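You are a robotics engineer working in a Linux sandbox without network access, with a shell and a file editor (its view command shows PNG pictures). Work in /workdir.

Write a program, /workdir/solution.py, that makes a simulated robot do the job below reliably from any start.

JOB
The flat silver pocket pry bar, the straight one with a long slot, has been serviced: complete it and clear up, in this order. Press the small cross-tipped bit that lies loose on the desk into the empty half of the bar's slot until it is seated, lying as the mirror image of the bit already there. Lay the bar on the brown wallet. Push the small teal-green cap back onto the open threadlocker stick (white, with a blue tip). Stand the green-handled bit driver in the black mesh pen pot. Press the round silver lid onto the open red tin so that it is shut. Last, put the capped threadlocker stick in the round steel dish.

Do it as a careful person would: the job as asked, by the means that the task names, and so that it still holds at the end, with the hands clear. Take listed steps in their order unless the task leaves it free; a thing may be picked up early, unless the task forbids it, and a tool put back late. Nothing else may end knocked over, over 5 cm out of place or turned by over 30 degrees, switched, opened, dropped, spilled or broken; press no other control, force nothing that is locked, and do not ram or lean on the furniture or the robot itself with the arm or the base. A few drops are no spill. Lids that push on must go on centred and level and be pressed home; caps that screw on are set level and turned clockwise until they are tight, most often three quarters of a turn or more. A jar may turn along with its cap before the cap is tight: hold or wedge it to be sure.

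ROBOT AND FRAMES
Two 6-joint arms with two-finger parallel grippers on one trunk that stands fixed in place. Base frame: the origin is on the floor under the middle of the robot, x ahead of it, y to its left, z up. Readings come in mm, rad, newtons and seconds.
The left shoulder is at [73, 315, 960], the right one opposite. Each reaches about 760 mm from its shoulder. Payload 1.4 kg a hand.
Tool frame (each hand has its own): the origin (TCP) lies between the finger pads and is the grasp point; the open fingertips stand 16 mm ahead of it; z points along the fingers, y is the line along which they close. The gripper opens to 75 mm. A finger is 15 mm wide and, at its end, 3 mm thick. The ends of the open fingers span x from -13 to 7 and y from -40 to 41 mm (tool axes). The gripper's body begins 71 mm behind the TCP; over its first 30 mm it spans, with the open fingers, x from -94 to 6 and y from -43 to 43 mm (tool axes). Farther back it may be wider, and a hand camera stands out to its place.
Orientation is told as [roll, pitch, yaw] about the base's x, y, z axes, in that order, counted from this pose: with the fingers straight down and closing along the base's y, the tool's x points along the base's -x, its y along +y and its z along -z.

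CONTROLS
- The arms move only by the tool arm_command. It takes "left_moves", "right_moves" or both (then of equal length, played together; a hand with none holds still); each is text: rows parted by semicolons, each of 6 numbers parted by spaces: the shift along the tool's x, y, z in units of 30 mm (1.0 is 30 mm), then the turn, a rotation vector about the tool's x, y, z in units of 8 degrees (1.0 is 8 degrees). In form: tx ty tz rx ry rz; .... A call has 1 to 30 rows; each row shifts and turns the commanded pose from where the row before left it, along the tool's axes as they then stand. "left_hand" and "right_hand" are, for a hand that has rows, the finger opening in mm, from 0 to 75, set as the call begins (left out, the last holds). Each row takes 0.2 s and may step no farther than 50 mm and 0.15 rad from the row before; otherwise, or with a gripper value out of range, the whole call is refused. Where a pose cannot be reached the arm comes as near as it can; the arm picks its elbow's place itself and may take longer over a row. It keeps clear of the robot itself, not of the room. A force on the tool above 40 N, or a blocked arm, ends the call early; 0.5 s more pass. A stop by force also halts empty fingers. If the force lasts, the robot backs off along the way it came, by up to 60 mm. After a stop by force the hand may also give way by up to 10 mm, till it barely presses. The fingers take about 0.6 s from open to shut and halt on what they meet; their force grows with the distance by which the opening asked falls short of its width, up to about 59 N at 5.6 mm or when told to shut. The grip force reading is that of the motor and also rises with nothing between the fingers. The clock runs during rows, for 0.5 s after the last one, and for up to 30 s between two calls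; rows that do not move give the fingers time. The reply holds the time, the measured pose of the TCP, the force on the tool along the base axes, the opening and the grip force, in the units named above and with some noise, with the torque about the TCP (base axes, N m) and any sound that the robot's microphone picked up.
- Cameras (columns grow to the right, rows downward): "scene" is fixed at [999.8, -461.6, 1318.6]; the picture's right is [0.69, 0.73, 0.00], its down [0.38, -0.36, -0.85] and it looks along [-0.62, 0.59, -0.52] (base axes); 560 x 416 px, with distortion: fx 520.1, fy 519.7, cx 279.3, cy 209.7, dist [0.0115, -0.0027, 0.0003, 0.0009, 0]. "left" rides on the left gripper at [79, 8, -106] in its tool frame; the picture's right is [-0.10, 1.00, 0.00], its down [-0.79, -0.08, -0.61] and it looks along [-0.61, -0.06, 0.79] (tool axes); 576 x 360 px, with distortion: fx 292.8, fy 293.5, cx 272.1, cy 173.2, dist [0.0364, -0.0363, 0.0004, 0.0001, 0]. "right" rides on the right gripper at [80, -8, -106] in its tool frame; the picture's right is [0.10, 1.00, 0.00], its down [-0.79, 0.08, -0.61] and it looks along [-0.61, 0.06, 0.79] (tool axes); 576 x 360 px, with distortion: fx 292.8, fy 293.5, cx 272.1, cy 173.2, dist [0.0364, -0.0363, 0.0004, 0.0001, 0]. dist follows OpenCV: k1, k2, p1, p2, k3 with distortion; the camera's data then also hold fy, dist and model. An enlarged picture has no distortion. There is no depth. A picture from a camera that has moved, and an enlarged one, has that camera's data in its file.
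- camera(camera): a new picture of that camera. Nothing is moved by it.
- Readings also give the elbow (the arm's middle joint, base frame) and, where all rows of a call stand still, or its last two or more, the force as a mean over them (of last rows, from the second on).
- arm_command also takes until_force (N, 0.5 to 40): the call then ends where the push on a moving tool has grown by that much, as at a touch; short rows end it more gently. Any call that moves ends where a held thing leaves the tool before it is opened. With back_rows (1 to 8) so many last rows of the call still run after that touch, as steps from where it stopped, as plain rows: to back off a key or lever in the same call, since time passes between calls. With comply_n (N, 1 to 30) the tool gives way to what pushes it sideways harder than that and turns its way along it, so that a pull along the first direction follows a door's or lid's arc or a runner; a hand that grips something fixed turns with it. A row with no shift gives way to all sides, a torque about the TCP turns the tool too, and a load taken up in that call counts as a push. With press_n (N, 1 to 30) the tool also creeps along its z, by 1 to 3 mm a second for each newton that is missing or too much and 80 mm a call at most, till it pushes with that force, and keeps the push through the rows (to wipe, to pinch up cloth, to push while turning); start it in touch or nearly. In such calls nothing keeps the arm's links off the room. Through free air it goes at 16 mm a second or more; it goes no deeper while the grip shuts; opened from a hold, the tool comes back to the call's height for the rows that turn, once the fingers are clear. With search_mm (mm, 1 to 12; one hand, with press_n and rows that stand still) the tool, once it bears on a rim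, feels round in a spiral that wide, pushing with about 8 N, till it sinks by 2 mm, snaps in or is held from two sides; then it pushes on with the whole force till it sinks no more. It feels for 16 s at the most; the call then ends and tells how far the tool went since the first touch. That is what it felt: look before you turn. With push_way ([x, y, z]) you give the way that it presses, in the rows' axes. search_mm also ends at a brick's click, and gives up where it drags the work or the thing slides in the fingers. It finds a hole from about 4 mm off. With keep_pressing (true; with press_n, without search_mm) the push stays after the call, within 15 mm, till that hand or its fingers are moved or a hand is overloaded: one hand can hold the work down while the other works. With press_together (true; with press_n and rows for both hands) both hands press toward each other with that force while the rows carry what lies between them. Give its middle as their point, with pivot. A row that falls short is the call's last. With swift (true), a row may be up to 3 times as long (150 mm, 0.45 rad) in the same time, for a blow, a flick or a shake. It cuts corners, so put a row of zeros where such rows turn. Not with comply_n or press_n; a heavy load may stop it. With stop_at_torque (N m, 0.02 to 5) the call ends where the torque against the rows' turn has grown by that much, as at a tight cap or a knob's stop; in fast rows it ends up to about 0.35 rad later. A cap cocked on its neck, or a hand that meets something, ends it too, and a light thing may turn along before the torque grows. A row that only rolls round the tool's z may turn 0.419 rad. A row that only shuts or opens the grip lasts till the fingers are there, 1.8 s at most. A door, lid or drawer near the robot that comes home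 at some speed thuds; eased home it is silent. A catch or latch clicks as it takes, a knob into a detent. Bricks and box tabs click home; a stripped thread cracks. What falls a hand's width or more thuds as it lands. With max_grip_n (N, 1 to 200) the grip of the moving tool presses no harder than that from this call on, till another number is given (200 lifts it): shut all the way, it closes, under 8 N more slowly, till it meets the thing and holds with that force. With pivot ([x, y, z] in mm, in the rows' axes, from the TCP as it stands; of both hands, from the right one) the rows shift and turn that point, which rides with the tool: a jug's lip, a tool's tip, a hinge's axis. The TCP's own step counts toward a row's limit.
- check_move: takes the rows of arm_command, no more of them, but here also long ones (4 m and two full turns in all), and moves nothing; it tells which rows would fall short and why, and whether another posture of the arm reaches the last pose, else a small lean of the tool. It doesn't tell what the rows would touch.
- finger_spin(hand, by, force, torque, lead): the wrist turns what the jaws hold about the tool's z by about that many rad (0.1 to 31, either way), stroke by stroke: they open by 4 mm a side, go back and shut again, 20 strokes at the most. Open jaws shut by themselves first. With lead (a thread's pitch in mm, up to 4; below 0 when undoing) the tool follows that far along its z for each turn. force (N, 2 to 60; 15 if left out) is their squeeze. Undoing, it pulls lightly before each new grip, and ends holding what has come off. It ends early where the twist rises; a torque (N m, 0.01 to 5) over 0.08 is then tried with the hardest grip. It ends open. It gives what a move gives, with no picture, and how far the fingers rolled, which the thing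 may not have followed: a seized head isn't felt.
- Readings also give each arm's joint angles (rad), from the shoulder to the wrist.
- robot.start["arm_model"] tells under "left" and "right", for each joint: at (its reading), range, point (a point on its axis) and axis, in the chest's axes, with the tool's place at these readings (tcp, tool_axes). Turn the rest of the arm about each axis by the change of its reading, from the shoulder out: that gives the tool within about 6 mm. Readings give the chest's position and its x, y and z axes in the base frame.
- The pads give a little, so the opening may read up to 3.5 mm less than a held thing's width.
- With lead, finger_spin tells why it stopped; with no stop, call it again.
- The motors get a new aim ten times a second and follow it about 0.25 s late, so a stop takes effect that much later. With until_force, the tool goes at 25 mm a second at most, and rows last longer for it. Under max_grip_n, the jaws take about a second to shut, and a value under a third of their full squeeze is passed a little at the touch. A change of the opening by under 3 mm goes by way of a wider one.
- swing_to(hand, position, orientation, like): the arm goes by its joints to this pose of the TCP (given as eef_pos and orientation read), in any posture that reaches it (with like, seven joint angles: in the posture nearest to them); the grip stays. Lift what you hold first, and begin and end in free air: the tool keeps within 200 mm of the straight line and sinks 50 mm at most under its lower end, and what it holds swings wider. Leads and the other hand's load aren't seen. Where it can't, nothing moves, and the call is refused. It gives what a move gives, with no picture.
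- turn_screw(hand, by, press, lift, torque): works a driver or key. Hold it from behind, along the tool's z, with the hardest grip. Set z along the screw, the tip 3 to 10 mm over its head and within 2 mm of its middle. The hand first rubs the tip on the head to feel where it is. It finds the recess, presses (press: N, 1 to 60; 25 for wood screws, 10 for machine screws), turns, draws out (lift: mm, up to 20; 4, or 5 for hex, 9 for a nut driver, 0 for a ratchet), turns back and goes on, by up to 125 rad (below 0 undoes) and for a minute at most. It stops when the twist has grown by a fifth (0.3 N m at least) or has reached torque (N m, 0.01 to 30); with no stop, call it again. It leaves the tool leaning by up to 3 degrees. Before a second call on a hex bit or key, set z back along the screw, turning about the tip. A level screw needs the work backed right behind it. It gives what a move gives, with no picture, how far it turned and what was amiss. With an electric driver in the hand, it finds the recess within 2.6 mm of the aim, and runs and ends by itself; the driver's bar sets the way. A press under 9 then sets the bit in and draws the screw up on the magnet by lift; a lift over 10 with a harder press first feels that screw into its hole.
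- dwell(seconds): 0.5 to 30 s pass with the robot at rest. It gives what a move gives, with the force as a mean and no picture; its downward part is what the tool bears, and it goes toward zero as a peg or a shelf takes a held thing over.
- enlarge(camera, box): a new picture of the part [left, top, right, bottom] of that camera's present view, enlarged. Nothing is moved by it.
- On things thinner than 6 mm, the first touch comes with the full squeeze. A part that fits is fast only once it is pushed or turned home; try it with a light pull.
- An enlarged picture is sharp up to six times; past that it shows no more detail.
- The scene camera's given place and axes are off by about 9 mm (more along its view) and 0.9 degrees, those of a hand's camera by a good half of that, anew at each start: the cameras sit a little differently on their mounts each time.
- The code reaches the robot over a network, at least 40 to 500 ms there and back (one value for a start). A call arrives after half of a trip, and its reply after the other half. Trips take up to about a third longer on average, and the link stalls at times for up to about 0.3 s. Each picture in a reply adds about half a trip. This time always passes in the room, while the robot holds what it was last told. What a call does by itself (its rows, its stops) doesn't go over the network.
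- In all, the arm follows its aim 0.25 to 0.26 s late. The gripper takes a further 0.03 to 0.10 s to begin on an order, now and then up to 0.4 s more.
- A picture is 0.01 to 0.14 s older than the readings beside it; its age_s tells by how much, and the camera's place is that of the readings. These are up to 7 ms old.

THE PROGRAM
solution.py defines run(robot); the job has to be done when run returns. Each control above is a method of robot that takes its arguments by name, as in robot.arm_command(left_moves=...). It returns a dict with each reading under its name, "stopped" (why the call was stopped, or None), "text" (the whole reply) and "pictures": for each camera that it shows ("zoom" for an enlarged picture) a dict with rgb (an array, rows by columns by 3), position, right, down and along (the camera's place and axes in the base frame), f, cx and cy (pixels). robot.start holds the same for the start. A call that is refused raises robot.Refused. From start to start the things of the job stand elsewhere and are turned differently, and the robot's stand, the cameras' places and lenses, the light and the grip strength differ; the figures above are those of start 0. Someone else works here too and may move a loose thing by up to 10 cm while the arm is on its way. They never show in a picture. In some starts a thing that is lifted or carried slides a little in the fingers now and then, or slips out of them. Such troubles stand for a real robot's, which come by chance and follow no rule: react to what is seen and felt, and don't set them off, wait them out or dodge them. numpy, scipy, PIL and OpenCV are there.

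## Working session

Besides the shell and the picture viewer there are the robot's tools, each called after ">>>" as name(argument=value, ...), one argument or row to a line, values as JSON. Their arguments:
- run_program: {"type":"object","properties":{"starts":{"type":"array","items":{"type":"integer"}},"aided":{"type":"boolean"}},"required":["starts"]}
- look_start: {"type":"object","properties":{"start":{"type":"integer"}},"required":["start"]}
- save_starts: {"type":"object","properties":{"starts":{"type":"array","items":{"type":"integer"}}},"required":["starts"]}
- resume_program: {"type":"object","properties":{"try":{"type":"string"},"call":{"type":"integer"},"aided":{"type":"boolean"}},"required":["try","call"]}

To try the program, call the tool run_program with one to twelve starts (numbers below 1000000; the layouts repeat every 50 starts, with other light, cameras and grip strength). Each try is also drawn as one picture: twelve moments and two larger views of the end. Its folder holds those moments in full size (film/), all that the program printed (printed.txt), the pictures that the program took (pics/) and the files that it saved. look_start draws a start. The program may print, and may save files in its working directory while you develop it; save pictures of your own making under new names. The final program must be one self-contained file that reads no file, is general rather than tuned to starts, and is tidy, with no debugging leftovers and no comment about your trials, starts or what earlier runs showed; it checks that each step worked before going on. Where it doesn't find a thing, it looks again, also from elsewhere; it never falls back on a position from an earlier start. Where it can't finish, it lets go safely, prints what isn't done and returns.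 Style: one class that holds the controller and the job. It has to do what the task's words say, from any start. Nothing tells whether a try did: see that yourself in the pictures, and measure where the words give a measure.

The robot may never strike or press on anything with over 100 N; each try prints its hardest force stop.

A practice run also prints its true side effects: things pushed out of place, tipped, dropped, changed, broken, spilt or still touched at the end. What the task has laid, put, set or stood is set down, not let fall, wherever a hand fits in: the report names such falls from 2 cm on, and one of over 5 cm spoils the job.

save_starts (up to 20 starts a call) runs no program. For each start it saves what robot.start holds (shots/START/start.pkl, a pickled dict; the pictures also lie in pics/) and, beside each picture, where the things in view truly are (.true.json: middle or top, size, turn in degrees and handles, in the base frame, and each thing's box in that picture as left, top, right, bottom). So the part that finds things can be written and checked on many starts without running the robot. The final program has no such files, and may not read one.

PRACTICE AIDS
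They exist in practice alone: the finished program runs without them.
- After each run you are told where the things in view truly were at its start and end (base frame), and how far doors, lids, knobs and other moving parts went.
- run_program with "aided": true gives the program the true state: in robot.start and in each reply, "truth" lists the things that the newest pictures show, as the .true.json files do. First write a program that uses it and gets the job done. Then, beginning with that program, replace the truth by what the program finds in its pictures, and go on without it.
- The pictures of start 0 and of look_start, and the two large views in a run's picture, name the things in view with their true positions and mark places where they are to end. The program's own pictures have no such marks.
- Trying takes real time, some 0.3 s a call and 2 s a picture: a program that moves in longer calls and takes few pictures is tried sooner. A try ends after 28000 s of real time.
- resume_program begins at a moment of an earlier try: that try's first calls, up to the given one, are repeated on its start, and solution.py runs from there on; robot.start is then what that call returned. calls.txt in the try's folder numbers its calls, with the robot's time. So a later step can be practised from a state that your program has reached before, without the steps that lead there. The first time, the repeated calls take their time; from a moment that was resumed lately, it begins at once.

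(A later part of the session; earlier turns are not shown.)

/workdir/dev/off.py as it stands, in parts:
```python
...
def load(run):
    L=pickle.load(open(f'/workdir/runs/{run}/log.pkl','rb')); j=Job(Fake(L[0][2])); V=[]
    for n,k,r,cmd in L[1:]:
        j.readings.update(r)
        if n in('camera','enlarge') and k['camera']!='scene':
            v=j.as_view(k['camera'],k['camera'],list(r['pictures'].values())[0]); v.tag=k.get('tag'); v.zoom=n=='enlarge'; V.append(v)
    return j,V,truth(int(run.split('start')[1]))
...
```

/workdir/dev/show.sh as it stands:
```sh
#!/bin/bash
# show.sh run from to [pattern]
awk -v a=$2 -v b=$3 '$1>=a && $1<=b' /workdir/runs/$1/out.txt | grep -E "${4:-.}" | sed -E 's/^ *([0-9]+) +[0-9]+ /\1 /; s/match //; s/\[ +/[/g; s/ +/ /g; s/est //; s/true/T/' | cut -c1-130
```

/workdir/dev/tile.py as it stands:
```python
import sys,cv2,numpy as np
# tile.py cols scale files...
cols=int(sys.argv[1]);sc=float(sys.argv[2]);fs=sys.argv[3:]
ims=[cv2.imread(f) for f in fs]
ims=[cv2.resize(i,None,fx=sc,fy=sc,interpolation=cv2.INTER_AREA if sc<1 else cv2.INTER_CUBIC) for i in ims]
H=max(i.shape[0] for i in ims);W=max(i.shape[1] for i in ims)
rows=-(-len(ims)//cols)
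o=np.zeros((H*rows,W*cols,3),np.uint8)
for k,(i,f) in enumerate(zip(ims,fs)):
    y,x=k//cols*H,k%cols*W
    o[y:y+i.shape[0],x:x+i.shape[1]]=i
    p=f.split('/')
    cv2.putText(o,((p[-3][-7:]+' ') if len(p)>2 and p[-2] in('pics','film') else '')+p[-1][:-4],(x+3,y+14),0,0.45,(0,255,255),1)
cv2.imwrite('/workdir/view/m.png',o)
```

```bash
cd /workdir; dev/show.sh 030_start34 41 215 | cut -c1-120 | head -150
```

```text
41 s f2585 pot sc0.70 q0.41 sh1.00 su2 [710.5 -177.1 808.5] -1 0 T [715 -173 809] 69 0
41 found ['cap', 'stick', 'wallet', 'tin', 'lid', 'dish', 'pot', 'driver', 'bar']
41 STEP seat_bit
41 SEARCH bit 
61 l f1428 bit sc0.53 q0.69 sh0.95 su0 [522.6 251.6 763.2] 134 0 T [523 255 763] -45 0
61 l f1428 bit sc0.47 q0.34 sh0.93 su2 [523.8 249. 763.2] -39 0 T [523 255 763] -45 0
61 PLAN bit left tilt 25 [-3. -0. 17.] 8.4s 
64 l f1434 bit sc0.57 q0.74 sh0.93 su1 [523.1 251.7 763.2] 134 0 T [523 255 763] -45 0
64 l f1434 bit sc0.57 q0.74 sh0.93 su0 [523.4 252. 763.2] 135 0 T [523 255 763] -45 0
65 settle 1 from [-0.9 0.6 -31.6] to [-0.1 0.4 1.4] b [0.2 -0.2 0.3]
66 l f1622 bit sc0.67 q0.79 sh0.92 su0 [523.2 251.6 763.2] 134 0 T [523 255 763] -45 0
67 settle 1 from [-0. 0.2 -7.8] to [0.4 0.1 1.3] b [0.2 -0.2 0.2]
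68 [0.2 -0.2 -0.3] F [5.4, 0.2, 3.2]
69 [0.1 -0.2 -0.4] F [1.1, -0.6, 3.3]
69 descend True
71 l f1640 bit sc0.63 q0.61 sh0.91 su1 [523.4 251.5 763.2] 134 0 T [523 255 763] -45 0
71 l f1640 bit sc0.63 q0.76 sh0.91 su0 [522.7 252. 763.2] 135 0 T [523 255 763] -45 0
72 TAKE bit width 6.1 [12.9 -2.2 14.4]
74 l f1368 bit sc0.67 q0.71 sh0.73 su1 [524. 253. 773.5] 134 2 T [524 256 773] -45 3
76 l f1549 bit sc0.56 q0.65 sh0.73 su0 [610.1 363.7 796.5] 132 4 T [610 366 797] -47 6
76 l f1549 bit sc0.56 q0.69 sh0.72 su0 [610.4 363.4 796.2] 132 4 T [610 366 797] -47 6
77 l f707 bar sc0.76 q0.99 sh0.39 su3 [595.6 379.1 763.5] -47 0 T [595 383 764] -47 0
80 settle 3 from [2.2 -1.8 -18.2] to [0.6 -0.6 0.2] b [0.1 -0.1 -0.1]
81 l f1647 bit sc0.53 q0.63 sh0.73 su0 [611.8 362.7 778.5] 132 4 T [612 365 778] -47 6
81 l f1647 bit sc0.54 q0.57 sh0.70 su2 [611.9 362.8 779.3] 132 9 T [612 365 778] -47 6
82 l f638 bar sc0.79 q0.90 sh0.39 su2 [596. 379.1 763.5] -47 0 T [595 383 764] -47 0
85 settle 3 from [0.9 -0.8 -0.4] to [0.1 -0.1 -0.1] b [0. 0.4 -0.2]
86 l f1672 bit sc0.55 q0.65 sh0.73 su0 [612. 362.2 778.9] 132 4 T [612 365 778] -47 6
86 l f1672 bit sc0.55 q0.66 sh0.73 su0 [612.3 361.8 778.8] 132 4 T [612 365 778] -47 6
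87 l f638 bar sc0.84 q0.89 sh0.39 su1 [596.1 379.1 763.5] -47 0 T [595 383 764] -47 0
89 settle 2 from [0.2 -0.3 -4.4] to [0.2 -0.2 1. ] b [-0. 0.5 -0.3]
90 l f1701 bit sc0.64 q0.65 sh0.73 su0 [612.3 362. 773.5] 132 4 T [612 365 772] -47 7
90 l f1701 bit sc0.64 q0.65 sh0.73 su0 [612.6 361.8 773.3] 132 4 T [612 365 772] -47 7
91 l f654 bar sc0.81 q0.86 sh0.36 su1 [596.2 379. 763.5] -47 0 T [595 383 764] -47 0
91 RELEASE bit [22.6 0.4 10.5]
100 settle 4 from [-0.6 -0.4 -9.1] to [0.3 -0.3 -0.6] b [-0. 0.3 -0.1]
101 [-0.3 0.2 3.5] F [0.2, 0.4, 1.9]
102 [-0.8 0.2 1.3] F [1.8, -0.4, 2.4]
103 [-0.8 0.1 0.8] F [1.4, 0.6, 1.2]
103 descend True
104 [-2.8 -0.1 4.3] F [2.7, 0.3, 5.3]
105 [-3.5 0.1 3.2] F [-3.7, 0.0, 7.6]
106 [-4.3 -0. 1.7] F [0.6, -0.2, 12.6]
107 [-4.6 -0.5 0.4] F [2.5, 1.1, 15.7]
108 [-4.4 -0.4 0.8] F [-6.8, -1.0, 15.4]
109 [-4.4 -0.4 0.5] F [-5.1, -0.6, 14.7]
110 [-4.6 1.1 3.3] F [-6.9, -1.2, -0.2]
110 press None
113 l f702 bar sc0.80 q0.92 sh0.47 su16 [595.7 378.7 763.5] -48 0 T [594 381 764] -49 0
114 l f1208 bit sc0.48 q0.39 sh0.90 su11 [609.9 363.8 765.1] 128 14 T [611 362 767] -45 29
114 l f1208 bit sc0.50 q0.50 sh0.92 su1 [609.9 363. 769.4] 132 3 T [611 362 767] -45 29
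123 settle 7 from [1.1 -1.6 -6.7] to [1.3 -0.3 0.1] b [0.2 0.6 -0.4]
124 [-1.4 0.1 2.9] F [5.6, 0.6, 2.6]
125 [-1.2 0.1 2.5] F [3.6, 1.4, 4.4]
125 descend True
131 settle 6 from [3.4 -2.4 -1. ] to [-0.7 -0.6 -1.7] b [0.4 0.2 0.2]
132 [-1.7 2.5 0.6] F [-5.4, -1.0, 5.2]
133 [-3.7 3.6 -1.6] F [2.2, 0.5, 10.0]
134 [-5.8 3.6 -3.5] F [-3.4, -1.0, 13.3]
135 [-7.4 3.7 -5.5] F [-1.4, 0.5, 16.3]
136 [-7.3 3.7 -5.9] F [-4.6, 0.8, 16.5]
137 [-7.5 3.6 -6. ] F [-7.7, -0.7, 16.9]
138 [-5.6 3.2 -3.4] F [-4.6, 0.4, 3.5]
138 press None
141 l f740 bar sc0.66 q0.70 sh0.52 su47 [596.3 377.4 763.5] -48 0 T [595 377 764] -50 0
141 l f740 bar sc0.75 q0.86 sh0.53 su3 [598.1 372.2 763.5] -50 0 T [595 377 764] -50 0
142 l f1530 bit sc0.38 q0.42 sh0.89 su4 [609. 361.1 767.5] 128 14 T [612 358 767] -47 30
142 l f1530 bit sc0.39 q0.41 sh0.90 su2 [609.1 360.7 766.4] 127 11 T [612 358 767] -47 30
151 settle 7 from [0.6 -1.4 -6.7] to [0.8 -0.3 -0.3] b [0.1 0.6 -0.4]
152 [-0.5 0.7 3.5] F [2.8, 0.7, 3.3]
153 [-0.3 0.7 3.5] F [4.0, 0.8, 4.4]
153 descend True
160 settle 7 from [3.1 -9.4 -1. ] to [1.4 -0.2 -0.9] b [0.4 0.4 -0.2]
161 [-2.6 1.8 0.3] F [-3.4, -0.8, 4.2]
162 [-4.9 2.5 -1.6] F [-4.8, -0.5, 9.5]
163 [-5.6 2.7 -3.1] F [0.6, 1.7, 13.2]
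164 [-5.8 2.9 -3.6] F [3.4, 2.3, 16.9]
165 [-6.6 2.4 -4.7] F [-6.6, 0.5, 17.5]
166 [-6.4 2.4 -4.9] F [-7.6, 0.1, 16.1]
167 [-4.4 2.3 -1.2] F [-0.2, 0.3, 1.7]
167 press None
170 l f716 bar sc0.64 q0.69 sh0.49 su15 [598. 371.6 763.5] -51 0 T [599 369 764] -52 0
170 l f716 bar sc0.74 q0.76 sh0.51 su5 [601.5 365.2 763.5] -52 0 T [599 369 764] -52 0
171 l f1243 bit sc0.42 q0.42 sh0.90 su11 [606.8 356.8 770.4] 130 11 T [615 349 767] -50 30
171 l f1243 bit sc0.48 q0.36 sh0.88 su9 [600.7 363.1 762.3] 128 25 T [615 349 767] -50 30
178 settle 5 from [-0. 2.3 -5.2] to [0.1 -0. -1. ] b [-0.3 0.7 -0.2]
179 [-0.5 0.1 3.8] F [0.5, 0.1, 2.3]
180 [-0.4 -0.1 3.8] F [3.2, 0.4, 2.4]
180 descend True
183 settle 3 from [5.6 -15.9 -1. ] to [0.2 -0. -0.4] b [-0. 0.2 -0.4]
184 [-2.9 -0.1 -2.7] F [1.1, 1.1, 3.5]
185 [-3.4 -0.2 -4.3] F [-5.5, -1.1, 9.1]
186 [-4. 0. -5.2] F [-4.3, -0.4, 11.2]
187 [-4.9 -0.1 -6.9] F [-3.6, -0.3, 15.0]
188 [-4.6 -0.7 -6.5] F [-7.4, -1.0, 15.0]
189 [-4.9 -1. -7. ] F [-1.0, 0.3, 13.8]
190 [-2.9 -1.4 -3.9] F [-9.1, -0.5, 2.1]
190 press None
191 SETBACK Setback('the bit did not snap home')
193 RAKE bit [614 348 767] -51 30
196 l f1207 bit sc0.49 q0.42 sh1.00 su7 [603.6 367.6 765. ] 132 2 T [614 348 767] -51 30
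196 l f1207 bit sc0.52 q0.47 sh0.94 su4 [603.2 368.4 764.3] 137 10 T [614 348 767] -51 30
198 settle 2 from [-10.9 8. -30.4] to [0.6 -0. 1.3] b [-0.4 0.1 0.1]
199 l f1759 bit sc0.48 q0.31 sh0.95 su1 [603.5 366.9 765.6] 132 2 T [614 348 767] -51 30
199 l f1759 bit sc0.53 q0.42 sh0.87 su5 [609.3 360.7 765.1] 130 2 T [614 348 767] -51 30
204 settle 5 from [0.9 -0.8 -13.1] to [0.6 -2. 0.3] b [-0.4 -0.2 0.3]
208 l f1081 bit sc0.39 q0.27 sh0.94 su4 [564.2 328.8 759.4] 131 14 T [573 308 767] -36 30
208 l f1081 bit sc0.39 q0.31 sh0.95 su4 [556.6 336.7 759.4] 128 14 T [573 308 767] -36 30
208 SETBACK Setback('the bit is not where it was')
210 SEARCH bit 
```

```bash
cd /workdir; cat dev/ovs.sh dev/raw.py; python dev/raw.py 3 0.9 030_start34 90 91 113 114 142 171
```

```text
#!/bin/bash
# ovs.sh run cols scale n n n
r=$1; c=$2; s=$3; shift 3; python /workdir/dev/tile.py $c $s $(for n in "$@"; do printf "/workdir/runs/$r/ov/%03d.jpg " $n; done)
"""raw.py run cols scale calls... : raw pictures from log.pkl"""
import sys,pickle,numpy as np,cv2
sys.path.insert(0,'/workdir/dev')
from off import tile,label
ims=[]
a=sys.argv[1:]; cols,sc=int(a[0]),float(a[1]); L=None
for x in a[2:]:
    if 'start' in x: L=pickle.load(open(f'/workdir/runs/{x}/log.pkl','rb')); continue
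    im=list(L[int(x)][2]['pictures'].values())[0]['rgb'][:,:,::-1]
    ims.append(label((255*(im/255)**.7).astype(np.uint8).copy(),x))
tile(ims,cols,sc=sc)
```

View /workdir/view/m.png

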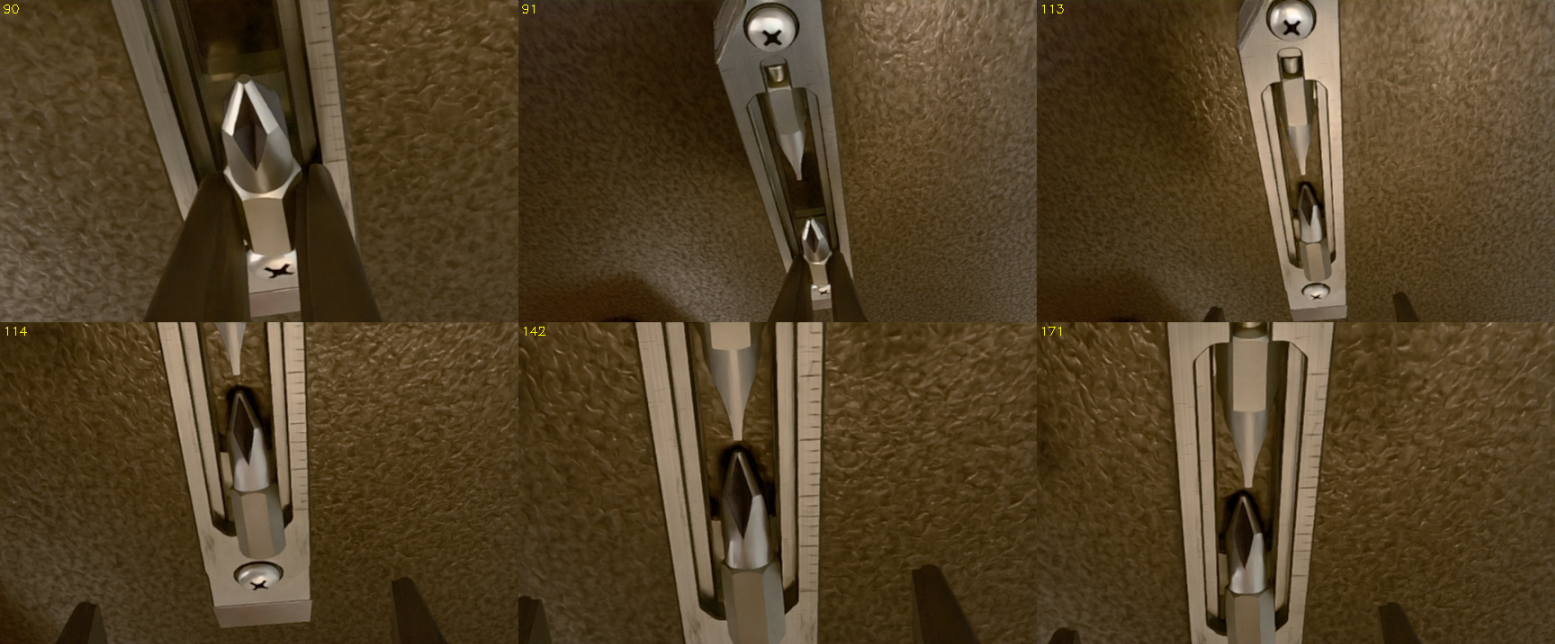

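```bash
cd /workdir; for r in runs/029_* runs/030_start11 runs/030_start16; do echo "== $r"; a=$(grep -m1 'RELEASE bit' $r/out.txt | awk '{print $1}'); b=$(grep -m1 'STEP lay_bar' $r/out.txt | awk '{print $1}'); grep 'PLAN bit' $r/out.txt | tail -1 | cut -c10-50; dev/show.sh $(basename $r) $a $b 'F \[|SOUND|RELEASE|descend' | sed -E 's/^[0-9]+ //; s/F \[[-0-9.]+, [-0-9.]+, /F/' | tr '\n' ';' | cut -c1-420; echo; done
```

```text
== runs/029_start1
 PLAN bit left tilt 0 [-8.  0. 16.] 1.3s 
RELEASE bit [23. -0.3 11.2];[-0.7 0. -0.1] F0.3];SOUND snap;[-0.3 -0.1 -2.7] F1.9];descend True;[0.4 -0.3 2.8] F-1.4];

== runs/029_start10
 PLAN bit left tilt 0 [-8.  0. 16.] 0.6s 
RELEASE bit [22.9 -0. 11.7];[0. -0.1 1.1] F0.8];SOUND snap;[-0.1 -0. -2.3] F0.9];descend True;[-0. -0. 2.3] F0.2];

== runs/029_start11
 PLAN bit left tilt 0 [-8.  0. 16.] 0.5s 
RELEASE bit [22.6 -0.5 11.7];[-1.9 -0.4 0.7] F0.0];[-1.6 -0.4 -2.1] F1.0];[-2.2 -0.4 -4.2] F2.1];SOUND snap;[-2.4 -0.5 -5.2] F0.5];descend True;[-2.6 -0.5 -0.4] F-1.1];

== runs/029_start13
 PLAN bit left tilt 20 [-4. -0. 17.] 1.2s
RELEASE bit [23.2 0.3 11.7];[-0.6 -0. -0.6] F1.7];SOUND snap;[-0.3 0. -1.9] F2.8];descend True;[1.2 0.4 4.8] F1.1];

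== runs/029_start16
 PLAN bit left tilt 10 [-6. -0. 17.] 0.5s
RELEASE bit [23.2 0.1 11.6];[-0.9 -0.3 -0.3] F0.9];[-1. -0.4 -1. ] F1.9];[-1. -0.4 -2.2] F2.4];SOUND snap;[-1.1 -0.3 -3.2] F0.9];descend True;[-1. -0.3 1.5] F-0.3];

== runs/029_start17
 PLAN bit left tilt 5 [-7.  0. 17.] 1.2s 
RELEASE bit [22.9 0.1 11.7];[1.5 -0.3 1.1] F0.1];[2. -0.3 0.3] F0.5];[1.8 -0.3 -1.4] F1.7];[1.8 -0.3 -2.6] F0.6];[1.7 -0.3 -2.6] F1.9];descend True;SOUND snap;[1.9 -0.4 1.7] F2.8];[2.2 -0.3 1.9] F0.2];

== runs/029_start2
 PLAN bit left tilt 0 [-6.  0. 16.] 0.5s 
RELEASE bit [23.5 -0.4 11.5];[-1.8 -0. 0. ] F0.9];[-1.8 -0. -2.3] F1.1];SOUND snap;[-1.7 0.1 -2.8] F1.7];descend True;[-1.8 0.1 1.7] F0.0];

== runs/029_start34
 PLAN bit left tilt 25 [-3. -0. 17.] 8.4s
RELEASE bit [22.4 0.4 12.3];[0.1 0.1 2.8] F1.3];[0.1 0.1 1. ] F1.2];[0.1 0.1 1. ] F1.7];descend True;[-0.2 0.1 3.8] F3.3];SOUND snap;[-1.3 0. 1.7] F7.1];[0.1 0.2 3.5] F0.6];

== runs/029_start4
 PLAN bit left tilt 15 [-5. -0. 17.] 0.5s
RELEASE bit [22.9 -0.2 12. ];[0.4 0.1 1.7] F2.1];[-0.1 -0. 0.7] F2.5];[-0.1 -0. 0.6] F1.4];descend True;[-0.2 0.2 5.5] F4.2];[-1.2 0. 3.7] F6.6];[-1.9 0.2 3.4] F10.9];[-3.2 0. 1.8] F16.2];[-3.7 0.4 1. ] F19.7];[-4. 0.3 0.3] F19.5];[-2.2 0.4 4.2] F1.8];[0.9 0.3 1.2] F0.6];[0.8 0.3 0.8] F2.5];descend True;[-1.2 -0.2 1.4] F3.6];[-1.7 -0.3 0.5] F8.4];[-2.1 0.1 -0.7] F11.1];[-2.7 -0. -2.2] F16.2];[-2.9 -0.1 -2.5] F19.7];[

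== runs/029_start6
 PLAN bit left tilt 0 [-6.  0. 16.] 0.6s 
RELEASE bit [23.2 0.4 10.6];[0.8 -0.4 0.2] F-0.1];[0.6 -0.4 -2.6] F1.5];[0.5 -0.4 -3.1] F2.2];descend True;[-0. 0. 1.1] F1.6];SOUND snap;[-0.1 1.2 -0.6] F7.1];[0.1 0.5 1.4] F-1.3];

== runs/029_start7
 PLAN bit left tilt 15 [-5. -0. 17.] 0.5s
RELEASE bit [22.7 0.3 11.5];[1.2 -0.3 1.8] F1.0];[1.2 -0.3 1.6] F2.2];descend True;SOUND snap;[-0.8 0.2 3.5] F2.6];[1.2 -0.3 4.3] F1.0];

== runs/029_start9
 PLAN bit left tilt 0 [-8.  0. 16.] 0.5s 
RELEASE bit [22.8 0. 12.1];[2.1 -0.4 1.5] F0.7];[2.5 -0.5 -0.7] F1.3];[2.6 -0.5 -2.6] F1.8];[2.6 -0.5 -2.8] F3.0];descend True;[2.2 -0.4 1. ] F3.4];SOUND snap;[1.7 -0.5 -0.5] F8.5];[1.9 -0.5 0.6] F0.2];

== runs/030_start11
 PLAN bit left tilt 0 [-8.  0. 16.] 0.5s 
RELEASE bit [23.3 -0.2 11.7];[1.3 0.2 0.2] F0.5];[1.1 0.2 -3.5] F1.3];SOUND snap;[0.8 0.5 -4.5] F2.6];descend True;[0.7 0.5 0.1] F0.8];

== runs/030_start16
 PLAN bit left tilt 10 [-6. -0. 17.] 0.6s
RELEASE bit [22.6 0. 11. ];[-1.7 -0.3 -1.1] F0.7];[-1.9 -0.3 -2. ] F1.8];[-1.8 -0.4 -2.2] F2.0];descend True;[-1.6 -0.3 3. ] F3.4];SOUND snap;[-2.2 -0.4 0.2] F5.8];[-1.9 -0.4 0.6] F-1.4];
```

```bash
cd /workdir; dev/show.sh 029_start4 55 160 | cut -c1-120 | head -90; grep -c . runs/029_start4/out.txt
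```

```text
58 settle 7 from [-0.6 -2.2 -19.1] to [-0.3 -0.5 0.3] b [-0. -0.1 -0.2]
59 l f1425 bit sc0.61 q0.73 sh0.74 su0 [557. 383.9 778.5] 133 0 T [557 384 778] -47 2
59 l f1425 bit sc0.64 q0.68 sh0.73 su0 [557.2 383.8 778.6] 133 2 T [557 384 778] -47 2
60 l f576 bar sc0.78 q0.95 sh0.36 su3 [541. 400.5 763.5] -47 0 T [541 400 764] -47 0
62 settle 2 from [-0.3 -1. -4.2] to [-0.8 -0.4 -0.1] b [-0.1 0.1 -0.2]
63 l f1442 bit sc0.61 q0.77 sh0.74 su0 [557.9 383.6 774.7] 134 0 T [558 383 775] -47 3
64 l f563 bar sc0.80 q0.96 sh0.34 su1 [541.1 400.5 763.5] -47 0 T [541 400 764] -47 0
69 settle 5 from [-0.8 -0.5 -0.6] to [0.1 0.3 -0.5] b [-0.1 0.3 -0.2]
70 l f1444 bit sc0.58 q0.77 sh0.74 su0 [557.1 382.7 775.1] 132 0 T [556 382 774] -48 2
71 l f566 bar sc0.83 q0.95 sh0.35 su1 [541.2 400.4 763.5] -47 0 T [541 400 764] -47 0
71 RELEASE bit [22.9 -0.2 12. ]
79 settle 3 from [-0.8 -0.8 -9.8] to [-0.3 -0. 0.8] b [-0.2 0.4 -0.1]
80 [0.4 0.1 1.7] F [3.7, 1.4, 2.1]
81 [-0.1 -0. 0.7] F [2.1, 0.7, 2.5]
82 [-0.1 -0. 0.6] F [1.8, -0.4, 1.4]
82 descend True
83 [-0.2 0.2 5.5] F [1.3, -0.2, 4.2]
84 [-1.2 0. 3.7] F [-0.7, -0.1, 6.6]
85 [-1.9 0.2 3.4] F [-2.1, -0.7, 10.9]
86 [-3.2 0. 1.8] F [-7.1, -1.3, 16.2]
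87 [-3.7 0.4 1. ] F [-1.9, 0.3, 19.7]
88 [-4. 0.3 0.3] F [-3.3, 0.0, 19.5]
89 [-2.2 0.4 4.2] F [-1.1, -0.8, 1.8]
89 press None
92 l f650 bar sc0.81 q0.97 sh0.46 su2 [541.2 400.3 763.5] -47 0 T [541 399 764] -47 0
93 l f1078 bit sc0.50 q0.60 sh0.93 su1 [555.8 384.3 769.1] 133 4 T [558 382 766] -47 30
93 l f1078 bit sc0.52 q0.47 sh0.93 su2 [554.2 385.8 771.1] 135 5 T [558 382 766] -47 30
101 settle 6 from [0.1 0. -9.5] to [0.3 -0. -1. ] b [-0.1 0.2 -0.2]
102 [0.9 0.3 1.2] F [2.6, 0.2, 0.6]
103 [0.8 0.3 0.8] F [3.0, 0.9, 2.5]
103 descend True
106 settle 3 from [1. -1. -1.] to [0.2 0. -1.7] b [-0.1 0.4 -0.4]
107 [-1.2 -0.2 1.4] F [-2.6, -0.1, 3.6]
108 [-1.7 -0.3 0.5] F [-2.4, 0.2, 8.4]
109 [-2.1 0.1 -0.7] F [-4.9, -1.4, 11.1]
110 [-2.7 -0. -2.2] F [1.2, -0.1, 16.2]
111 [-2.9 -0.1 -2.5] F [-5.7, -1.0, 19.7]
112 [-3.3 -0.1 -3.5] F [-5.1, 0.1, 19.9]
113 SOUND snap
113 [-4.3 -0.3 -3.3] F [-8.3, -1.0, -0.3]
113 press None
114 STEP lay_bar
114 PLAN bar left tilt 20 [-3. 0. 19.] 0.6s 
117 l f766 bar sc0.78 q0.93 sh0.55 su2 [541.4 400. 763.5] -47 0 T [541 399 764] -47 0
118 settle 1 from [0.6 -0.1 -27.2] to [0.2 -0.2 -1. ] b [-0.1 0. 0. ]
119 l f806 bar sc0.70 q0.90 sh0.53 su1 [541.4 399.9 763.5] -47 0 T [541 399 764] -47 0
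121 settle 2 from [0. -0.3 -15.2] to [-0.8 -0.4 -0.8] b [-0.1 0.1 -0. ]
122 l f830 bar sc0.70 q0.88 sh0.53 su2 [541.4 399.9 763.5] -47 0 T [541 399 764] -47 0
123 TAKE bar width 17.5 [4. -1. 19.4]
125 l f748 bar sc0.66 q0.82 sh0.49 su0 [537.9 398.4 769.4] -47 2 T [537 398 770] -47 2
127 l f786 bar sc0.74 q0.79 sh0.49 su1 [562.9 232.4 812.3] 28 2 T [561 230 815] 28 0
128 l f579 wallet sc0.71 q0.51 sh0.65 su4 [562.6 233.7 769. ] 58 0 T [564 233 769] 58 0
128 l f579 wallet sc0.75 q0.48 sh0.68 su10 [565.7 236.2 769. ] 58 0 T [564 233 769] 58 0
132 settle 4 from [-0.1 2. -26. ] to [0.9 -0.1 1. ] b [-0.5 -0.2 0.1]
133 [-1.3 0.2 -0.9] F [4.6, -1.7, -0.3]
134 [-1. 0.1 -1.8] F [-1.9, 0.8, -0.2]
135 [-0.8 0.1 -1.9] F [-1.0, 0.2, -0.3]
135 descend True
135 RELEASE bar [-0.3 0.7 16.1]
139 l f697 bar sc0.80 q0.94 sh0.58 su0 [561.6 233.8 779.5] 28 0 T [559 232 782] 27 0
140 l f631 wallet sc0.75 q0.47 sh0.68 su4 [563. 232.9 769. ] 58 0 T [564 233 769] 58 0
140 l f631 wallet sc0.75 q0.48 sh0.68 su1 [563.2 232.3 769. ] 58 0 T [564 233 769] 58 0
140 STEP cap_stick
140 PLAN cap right tilt 48 [-4. -4. 20.] 0.6s 
145 r f1218 cap sc0.81 q0.84 sh0.85 su8 [628.2 -6.9 772. ] -5 0 T [632 -4 772] -45 0
148 settle 3 from [1.7 1.1 -36.2] to [-0.2 -0. 1.3] b [-0.1 0.4 -0.3]
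149 r f1174 cap sc0.88 q0.96 sh1.00 su7 [629.5 -5.3 772. ] -1 0 T [632 -4 772] -45 0
150 settle 1 from [1.8 2.1 -0.3] to [1.3 -0.3 0.1] b [-0. 0.4 -0.3]
151 r f1215 cap sc0.82 q0.94 sh1.00 su9 [630. -4.9 772. ] -1 0 T [632 -4 772] -45 0
152 settle 1 from [1.6 0.3 -1.1] to [0.6 -0.1 -1.7] b [0. 0.1 -0.3]
153 r f1208 cap sc0.85 q0.95 sh1.00 su2 [630.2 -4.7 772. ] -1 0 T [632 -4 772] -45 0
155 settle 2 from [0.9 0.1 -1.9] to [0.2 -0.6 -0.5] b [0.3 -0.1 -0.1]
156 settle 1 from [0.2 -0.6 -23.8] to [-0.3 -0.5 0.8] b [0.3 -0.1 -0.1]
157 r f1253 cap sc0.76 q0.89 sh1.00 su2 [630.2 -4.6 772. ] -1 0 T [632 -4 772] -45 0
158 TAKE cap width 19.7 [11. 0.5 16.3]
160 r f1075 cap sc0.83 q0.95 sh0.67 su1 [629.1 -5.1 779.2] -1 1 T [631 -5 780] -46 1
267
```

```bash
cd /workdir; cat > dev/tr.py <<'E'
"""tr.py run from to name... : truth along the calls"""
import sys,pickle,numpy as np
L=pickle.load(open(f'/workdir/runs/{sys.argv[1]}/log.pkl','rb'))
last=None
for n in range(int(sys.argv[2]),min(int(sys.argv[3])+1,len(L))):
    if L[n] is None: continue
    c,k,r,_=L[n]; T={t['name']:t for t in r.get('truth',[])}
    s=[(T[x]['centre'],T[x]['yaw'],T[x]['tilt'],T[x]['foot_top_z']) if x in T else None for x in sys.argv[4:]]
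    if s!=last or r.get('heard'): print(n,c[:4],s,r.get('heard') or '')
    last=s
E
python dev/tr.py 030_start34 88 114 'cross bit' 'pocket pry bar'; python dev/tr.py 029_start4 68 114 'cross bit'
```

```text
88 arm_ [([612.0, 364.0, 772.0], -47.0, 7, [768.0, 776.0]), ([595.0, 383.0, 764.0], -47.0, 0, [760.0, 767.0])] 
89 arm_ [([612.0, 365.0, 772.0], -47.0, 7, [768.0, 776.0]), ([595.0, 383.0, 764.0], -47.0, 0, [760.0, 767.0])] 
93 arm_ [([611.0, 364.0, 771.0], -39.0, 14, [766.0, 777.0]), ([594.0, 381.0, 764.0], -49.0, 0, [760.0, 767.0])] 
94 arm_ [([611.0, 363.0, 771.0], -40.0, 14, [766.0, 777.0]), ([593.0, 381.0, 764.0], -49.0, 0, [760.0, 767.0])] 
97 arm_ [([611.0, 363.0, 771.0], -40.0, 14, [765.0, 777.0]), ([593.0, 381.0, 764.0], -49.0, 0, [760.0, 767.0])] 
99 arm_ [([611.0, 363.0, 770.0], -39.0, 13, [764.0, 777.0]), ([593.0, 381.0, 764.0], -49.0, 0, [760.0, 767.0])] 
100 arm_ [([611.0, 363.0, 770.0], -39.0, 14, [764.0, 776.0]), ([593.0, 381.0, 764.0], -49.0, 0, [760.0, 767.0])] 
101 arm_ [([611.0, 363.0, 769.0], -38.0, 19, [762.0, 777.0]), ([593.0, 381.0, 764.0], -49.0, 0, [760.0, 767.0])] 
102 arm_ [([611.0, 363.0, 768.0], -39.0, 24, [760.0, 777.0]), ([593.0, 381.0, 764.0], -49.0, 0, [760.0, 767.0])] 
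103 arm_ [([611.0, 363.0, 768.0], -41.0, 27, [759.0, 776.0]), ([593.0, 381.0, 764.0], -49.0, 0, [760.0, 767.0])] 
104 arm_ [([611.0, 362.0, 767.0], -43.0, 28, [758.0, 776.0]), ([593.0, 381.0, 764.0], -49.0, 0, [760.0, 767.0])] 
106 arm_ [([611.0, 362.0, 767.0], -43.0, 29, [758.0, 776.0]), ([593.0, 381.0, 764.0], -49.0, 0, [760.0, 767.0])] 
109 arm_ [([611.0, 362.0, 767.0], -43.0, 30, [757.0, 776.0]), ([594.0, 381.0, 764.0], -49.0, 0, [760.0, 767.0])] 
110 arm_ [([611.0, 362.0, 767.0], -45.0, 29, [758.0, 776.0]), ([594.0, 381.0, 764.0], -49.0, 0, [760.0, 767.0])] 
68 arm_ [([557.0, 383.0, 775.0], -49.0, 3, [771.0, 779.0])] 
69 arm_ [([556.0, 382.0, 774.0], -48.0, 2, [771.0, 778.0])] 
72 arm_ [([558.0, 383.0, 776.0], -48.0, 3, [772.0, 780.0])] 
73 arm_ [([557.0, 382.0, 771.0], -47.0, 11, [766.0, 776.0])] 
77 arm_ [([557.0, 382.0, 771.0], -47.0, 12, [765.0, 776.0])] 
78 arm_ [([557.0, 382.0, 770.0], -46.0, 11, [765.0, 776.0])] 
79 arm_ [([557.0, 382.0, 770.0], -46.0, 13, [764.0, 776.0])] 
80 arm_ [([557.0, 382.0, 769.0], -46.0, 16, [762.0, 776.0])] 
83 arm_ [([557.0, 382.0, 769.0], -46.0, 17, [762.0, 776.0])] 
85 arm_ [([557.0, 382.0, 768.0], -47.0, 21, [760.0, 776.0])] 
86 arm_ [([557.0, 382.0, 767.0], -48.0, 26, [759.0, 776.0])] 
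87 arm_ [([558.0, 382.0, 766.0], -48.0, 30, [757.0, 776.0])] 
89 arm_ [([558.0, 382.0, 766.0], -47.0, 30, [757.0, 776.0])] 
110 arm_ [([558.0, 382.0, 766.0], -47.0, 30, [757.0, 775.0])] 
113 arm_ [([557.0, 382.0, 765.0], -47.0, 13, [759.0, 771.0])] snap
```

```bash
cd /workdir; for r in runs/029_* runs/030_start11 runs/030_start16; do a=$(grep -m1 'RELEASE bit' $r/out.txt | awk '{print $1}'); b=$(grep -m1 'STEP lay_bar' $r/out.txt | awk '{print $1}'); echo "== $r $(grep 'PLAN bit' $r/out.txt | tail -1 | cut -c20-34) $(grep -m1 'RELEASE bit' $r/out.txt | cut -c22-)"; python dev/tr.py $(basename $r) $a $b 'cross bit' | sed -E 's/arm_ \[\(\[[0-9.]+, [0-9.]+, //; s/\.0//g; s/\], [-0-9]+,//; s/, \[.*\]\)\]//' | tr '\n' ';' | cut -c1-200; echo; done
```

```text
== runs/029_start1 left tilt 0 [-8  [23.  -0.3 11.2]
75 enla [([491, 246, 774 1 ;77 770 3 ;82 770 2 ;83 767 5 snap;

== runs/029_start10 left tilt 0 [-8  [22.9 -0.  11.7]
63 enla [([439, 335, 774 2 ;65 770 1 ;70 770 1 ;71 767 6 snap;

== runs/029_start11 left tilt 0 [-8  [22.6 -0.5 11.7]
56 enla [([468, 366, 775 3 ;58 770 5 ;64 768 4 ;65 767 10 ;66 765 9 snap;68 766 9 ;

== runs/029_start13 left tilt 20 [-  [23.2  0.3 11.7]
58 enla [([573, 399, 775 8 ;59 774 8 ;60 770 9 ;69 769 1 ;70 768 2 ;71 767 6 snap;

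== runs/029_start16 left tilt 10 [-  [23.2  0.1 11.6]
70 enla [([517, 343, 775 4 ;71 775 4 ;72 770 7 ;79 769 1 ;80 768 3 ;81 767 6 ;82 766 7 snap;

== runs/029_start17 left tilt 5 [-7  [22.9  0.1 11.7]
62 enla [([499, 326, 774 1 ;63 774 1 ;64 770 2 ;74 769 1 ;75 768 4 ;76 767 7 ;78 766 3 snap;

== runs/029_start2 left tilt 0 [-6  [23.5 -0.4 11.5]
98 enla [([417, 224, 775 5 ;100 770 6 ;106 769 1 ;107 768 3 ;108 767 5 snap;

== runs/029_start34 left tilt 25 [-  [22.4  0.4 12.3]
71 enla [([610, 366, 775 4 ;72 774 4 ;73 770 5 ;78 769 5 ;79 768 6 ;80 768 6 ;81 767 7 ;82 765 1 snap;83 765 2 ;

== runs/029_start4 left tilt 15 [-  [22.9 -0.2 12. ]
71 enla [([556, 382, 774 2 ;72 776 3 ;73 771 11 ;77 771 12 ;78 770 11 ;79 770 13 ;80 769 16 ;83 769 17 ;85 768 21 ;86 767 26 ;87 766 30 ;89 766 30 ;110 766 30 ;113 765 13 snap;

== runs/029_start6 left tilt 0 [-6  [23.2  0.4 10.6]
81 enla [([526, 271, 773 1 ;83 770 0 ;91 769 2 ;92 767 5 ;93 767 6 ;95 766 2 snap;96 766 1 ;

== runs/029_start7 left tilt 15 [-  [22.7  0.3 11.5]
102 enla [([562, 178, 774 2 ;103 774 2 ;104 770 0 ;109 769 2 ;110 769 3 ;111 767 4 snap;112 767 5 ;

== runs/029_start9 left tilt 0 [-8  [22.8  0.  12.1]
64 enla [([475, 232, 775 2 ;66 770 2 ;72 769 3 ;73 767 7 ;75 766 5 ;76 766 2 snap;

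== runs/030_start11 left tilt 0 [-8  [23.3 -0.2 11.7]
67 enla [([469, 365, 775 1 ;69 770 1 ;76 767 6 ;77 766 4 snap;

== runs/030_start16 left tilt 10 [-  [22.6  0.  11. ]
68 enla [([517, 344, 774 5 ;70 770 7 ;77 769 1 ;78 768 3 ;79 768 7 ;80 767 7 ;82 765 12 snap;83 765 10 ;84 765 9 ;
```

```bash
cd /workdir; cat > /tmp/a.py <<'E'
import sys,pickle,numpy as np,glob,gc
for r in sorted(glob.glob('/workdir/runs/029_*'))+['/workdir/runs/030_start11','/workdir/runs/030_start16','/workdir/runs/030_start34']:
    L=pickle.load(open(r+'/log.pkl','rb'))
    out=open(r+'/out.txt').read().split('\n')
    a=int([l for l in out if 'RELEASE bit' in l][0].split()[0]); b=[int(l.split()[0]) for l in out if 'STEP lay_bar' in l]; b=b[0] if b else a+20
    def off(n,name='cross bit'):
        T={t['name']:t for t in L[n][2].get('truth',[])}
        if name not in T or 'pocket pry bar' not in T: return None
        B=T['pocket pry bar']; y=np.radians(B['yaw']); d=np.array(T[name]['centre'][:2])-B['centre'][:2]
        return np.array([d@[np.cos(y),np.sin(y)],d@[-np.sin(y),np.cos(y)]])
    f=lambda ns,name='cross bit':np.mean([o for o in (off(n,name) for n in ns) if o is not None] or [[0,0]],0).round(1)
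    print(r[-11:],'held',f([a-1,a]),'rest',f(range(a+3,a+7)),'presnap',f([b-4,b-3]),'after',f(range(b+8,b+30)),'flat',f(range(b+8,b+30),'flat bit'))
    del L; gc.collect()
E
python /tmp/a.py
```

```text
/029_start1 held [23.3  0.1] rest [23.3  0.1] presnap [23.3  0.1] after [23.  -0.2] flat [-11.  -0.]
029_start10 held [23.4 -1.3] rest [23.3  0.1] presnap [23.3  0.1] after [23.2  0.1] flat [-11.1  -0.2]
029_start11 held [22.7 -0.6] rest [22.7 -0.6] presnap [22.3 -0.3] after [22.  0.] flat [-11.    0.1]
029_start13 held [23.3  0.1] rest [23.3  0.1] presnap [23.3  0.1] after [23.2 -0.1] flat [-11.   0.]
029_start16 held [23.4 -1.3] rest [24.1 -0.6] presnap [24.1 -0.6] after [24.   0.2] flat [-10.9   0. ]
029_start17 held [21.9  0.1] rest [21.9  0.1] presnap [21.9  0.1] after [22.3  0.3] flat [-10.8   0.4]
/029_start2 held [24.1 -1. ] rest [23.3 -0.3] presnap [23.3 -0.3] after [23.6  0. ] flat [-10.5   0. ]
029_start34 held [22.6  1.2] rest [22.7 -0.2] presnap [22.7 -0.2] after [22.3  0.1] flat [-10.9   0.2]
/029_start4 held [23.4 -1.3] rest [24.1 -0.6] presnap [24.   0.8] after [23.6  0.1] flat [-10.8  -0.1]
/029_start6 held [23.   0.8] rest [23.  -0.2] presnap [22.  -0.2] after [22.4  0. ] flat [-11.2   0.2]
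/029_start7 held [23.3  0.1] rest [23.3  0.1] presnap [23.3  0.1] after [23.4 -0.2] flat [-10.6   0.4]
/029_start9 held [21.9  0.1] rest [22.6  0.8] presnap [21.9  0.1] after [21.7 -0. ] flat [-11.2  -0.2]
030_start11 held [24.1 -0.6] rest [23.3  0.1] presnap [23.3  0.1] after [22.4  0. ] flat [-11.    0.2]
030_start16 held [22.7 -0.6] rest [22.7 -0.6] presnap [22.7 -0.6] after [21.9 -0.3] flat [-11.1  -0.5]
030_start34 held [24.8  0.2] rest [25.4  1.8] presnap [26.1  1.1] after [25.5  0.7] flat [-10.8   0. ]
```

```bash
cd /workdir; dev/show.sh 030_start16 164 196 | cut -c1-120; dev/ovs.sh 030_start16 3 0.8 169 177 181 190 195
```

```text
164 STEP stand_driver
164 PLAN driver right tilt 15 [-46. -2. 25.] 8.6s 
167 r f731 driver sc0.79 q0.87 sh0.36 su1 [492.8 -136.7 771.3] -116 0 T [495 -137 771] -116 0
168 settle 1 from [0.1 -1.5 -37. ] to [1.1 1.1 0.8] b [-0.1 -0. -0. ]
169 r f606 driver sc0.11 q0.33 sh0.41 su14 [491.8 -136.1 771.3] -116 0 T [542 -50 771] -116 0
169 r f606 driver sc0.20 q0.26 sh0.43 su5 [491.3 -127.8 771.3] -114 0 T [542 -50 771] -116 0
169 SETBACK Setback('the driver is not where it was')
171 SEARCH driver 
177 r f807 driver sc0.69 q0.59 sh0.70 su2 [538.4 -49.7 771.3] -116 0 T [542 -50 771] -116 0
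177 r f807 driver sc0.42 q0.22 sh0.72 su15 [525.1 -56.1 771.3] 71 0 T [542 -50 771] -116 0
177 PLAN driver right tilt 40 [-41. -0. 20.] 4.6s ('VIA', array([375., 47.]), -116)
180 driver not in view
181 s f3042 driver sc0.38 q0.52 sh0.73 su1 [539.3 -49.2 771.3] -116 0 T [542 -50 771] -116 0
181 s f3042 driver sc0.38 q0.53 sh0.73 su0 [539.6 -49. 771.3] -116 0 T [542 -50 771] -116 0
181 SETBACK Setback('the driver is not where it was')
183 SEARCH driver 
190 l f1081 driver sc0.72 q0.71 sh0.69 su2 [539.6 -50.8 771.3] -115 0 T [542 -50 771] -116 0
190 l f1081 driver sc0.38 q0.21 sh0.70 su2 [540.9 -53.6 771.3] 69 0 T [542 -50 771] -116 0
190 PLAN driver right tilt 40 [-41. -0. 20.] 4.3s ('VIA', array([376., 46.]), -115)
194 driver not in view
195 s f3020 driver sc0.37 q0.57 sh0.73 su2 [539.4 -50. 771.3] -116 0 T [542 -50 771] -116 0
195 s f3020 driver sc0.38 q0.56 sh0.73 su0 [539.4 -49.3 771.3] -116 0 T [542 -50 771] -116 0
195 SETBACK Setback('the driver is not where it was')
```

View /workdir/view/m.png

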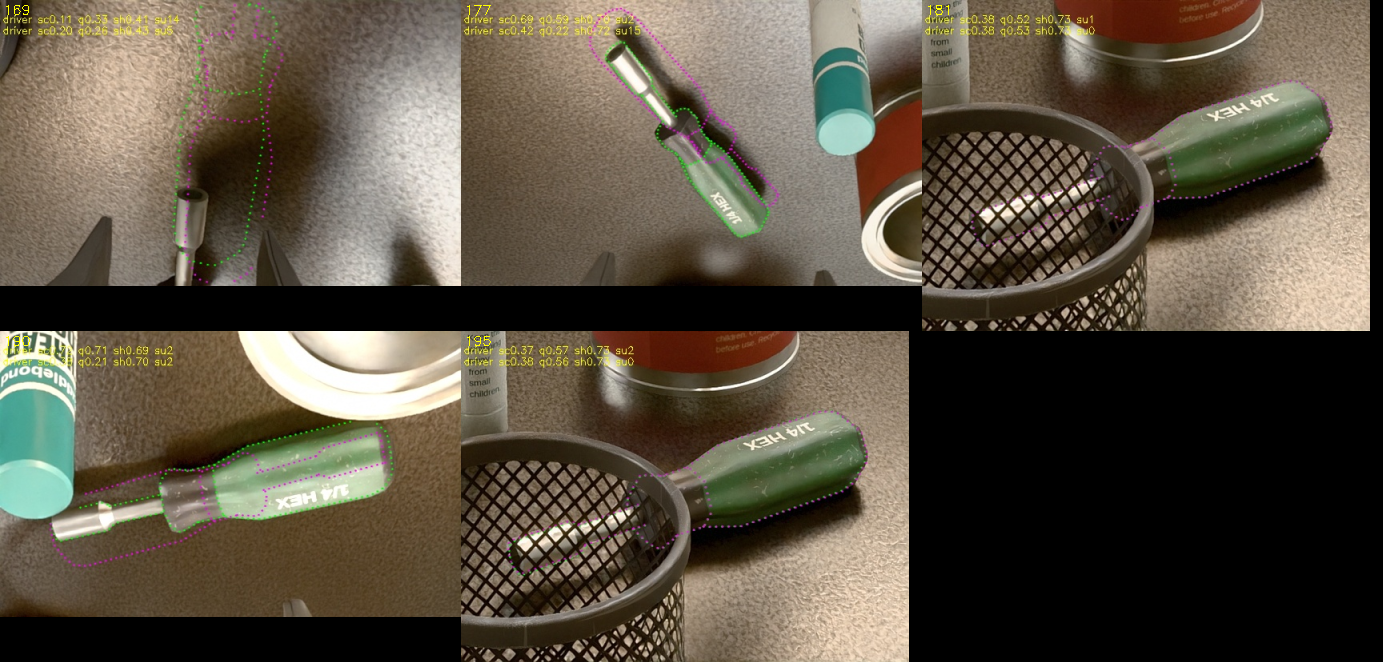

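```bash
cd /workdir; cat > dev/trl.py <<'E'
"""trl.py run from to : lid against tin"""
import sys,pickle,numpy as np
L=pickle.load(open(f'/workdir/runs/{sys.argv[1]}/log.pkl','rb'))
last=None; T={}
for n in range(int(sys.argv[2]),min(int(sys.argv[3])+1,len(L))):
    if L[n] is None: continue
    c,k,r,_=L[n]; T|={t['name']:t for t in r.get('truth',[])}
    l,t=T['tin lid'],T['lever-lid tin']
    s='%s t%d tin%s%s'%((np.array(l['centre'])-t['centre']+[0,0,-28]).astype(int),l['tilt'],np.array(t['centre'][:2]).astype(int),' T%d'%t['tilt'] if t['tilt'] else '')
    if s!=last or r.get('heard'): print(n,s,r.get('heard') or '',end='; ')
    last=s
print()
E
for a in "0 55 150" "3 55 200" "5 55 150" "23 55 110" "19 60 290"; do echo == $a; python dev/trl.py 030_start$a | cut -c1-900; done
```

```text
== 0 55 150
55 [6 0 8] t2 tin[384 211] ; 58 [3 0 8] t2 tin[384 211] ; 59 [4 0 8] t2 tin[384 211] ; 62 [5 0 8] t2 tin[384 211] ; 63 [4 0 1] t6 tin[384 211] ; 77 [3 0 1] t5 tin[384 211] ; 78 [ 3 -1  1] t5 tin[382 212] ; 106 [ 3 -1  1] t4 tin[381 212] ; 107 [3 0 1] t5 tin[381 212] ; 118 [3 0 1] t4 tin[380 212] ; 119 [3 0 1] t5 tin[380 212] ; 144 [3 0 1] t5 tin[379 212] ; 
== 3 55 200
55 [-3  4 15] t1 tin[357  12] ; 56 [-1  5 16] t0 tin[357  12] ; 59 [-3  4  9] t0 tin[357  12] ; 62 [-3  5  9] t0 tin[357  12] ; 63 [-3  4  1] t7 tin[357  12] ; 76 [-2  2  1] t5 tin[357  12] ; 77 [-2  2  1] t5 tin[359  10] ; 90 [-2  2  1] t4 tin[359  10] ; 104 [-2  3  1] t4 tin[359   9] ; 105 [-2  3  1] t4 tin[360   8] ; 120 [-2  2  1] t4 tin[360   8] ; 121 [-3  2  1] t4 tin[361   8] ; 134 [-2  3  1] t4 tin[361   7] ; 148 [-2  2  1] t4 tin[362   6] ; 169 [-2  2  1] t3 tin[362   6] ; 184 [-2  1  1] t3 tin[362   6] ; 185 [1 0 1] t0 tin[360   6] ; 
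== 5 55 150
55 [-4 -6 16] t1 tin[309  84] ; 56 [-7 -6 16] t0 tin[309  84] ; 57 [-7 -5 15] t0 tin[309  84] ; 60 [-6 -5  8] t0 tin[309  84] ; 63 [-6 -4  9] t1 tin[309  84] ; 64 [-5 -4  1] t7 tin[309  84] ; 77 [-3 -2  1] t6 tin[309  84] ; 78 [-2 -2  1] t5 tin[309  84] ; 80 [-2 -2  1] t3 tin[310  85] ; 93 [ 0 -3  1] t0 tin[310  86] ; 94 [ 0 -2  1] t0 tin[310  86] ; 141 [0 0 1] t0 tin[310  85] ; 145 [0 0 0] t1 tin[310  85] ; 146 [0 0 0] t0 tin[310  85] snap; 
== 23 55 110
55 [-5  0  7] t1 tin[356  93] ; 56 [-4 -1  7] t1 tin[356  93] ; 57 [-4 -1  1] t6 tin[356  93] ; 70 [-4 -1  1] t5 tin[357  93] ; 71 [-3  1  1] t0 tin[357  93] ; 83 [1 0 1] t0 tin[357  93] ; 94 [0 0 1] t0 tin[358  93] ; 97 [1 0 1] t0 tin[357  93] ; 101 [0 0 0] t0 tin[357  93] snap; 
== 19 60 290
60 [ 5 10  9] t0 tin[284  24] ; 61 [5 7 8] t0 tin[284  24] ; 64 [5 8 9] t0 tin[284  24] ; 65 [5 7 2] t7 tin[284  24] ; 78 [2 2 1] t5 tin[284  23] ; 80 [3 3 1] t4 tin[283  22] ; 92 [2 2 1] t4 tin[282  22] ; 93 [3 2 1] t4 tin[281  21] ; 105 [2 2 1] t4 tin[281  21] ; 106 [2 2 0] t4 tin[281  21] ; 110 [2 2 0] t5 tin[281  21] ; 116 [2 2 0] t4 tin[281  21] ; 117 [2 2 1] t5 tin[281  21] ; 142 [2 3 1] t5 tin[280  20] ; 143 [2 2 1] t5 tin[280  20] ; 144 [2 2 1] t5 tin[279  20] ; 159 [2 3 1] t5 tin[279  19] ; 160 [2 3 1] t5 tin[278  19] ; 175 [2 2 1] t5 tin[278  19] ; 188 [2 2 1] t5 tin[277  18] ; 200 [2 2 1] t6 tin[277  17] ; 201 [2 2 1] t5 tin[277  16] ; 215 [2 3 1] t4 tin[277  15] ; 216 [2 2 1] t4 tin[277  15] ; 217 [2 2 1] t3 tin[277  15] ; 228 [2 2 1] t4 tin[277  15] ; 232 [1 2 0] t4 tin[277  15] ; 236 [0 2 0] t5 tin[277  15] ; 237 [1 2 0] t4 tin[276  15] ; 238 [1 2 1] t4 tin[276  15] ; 239 [
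```

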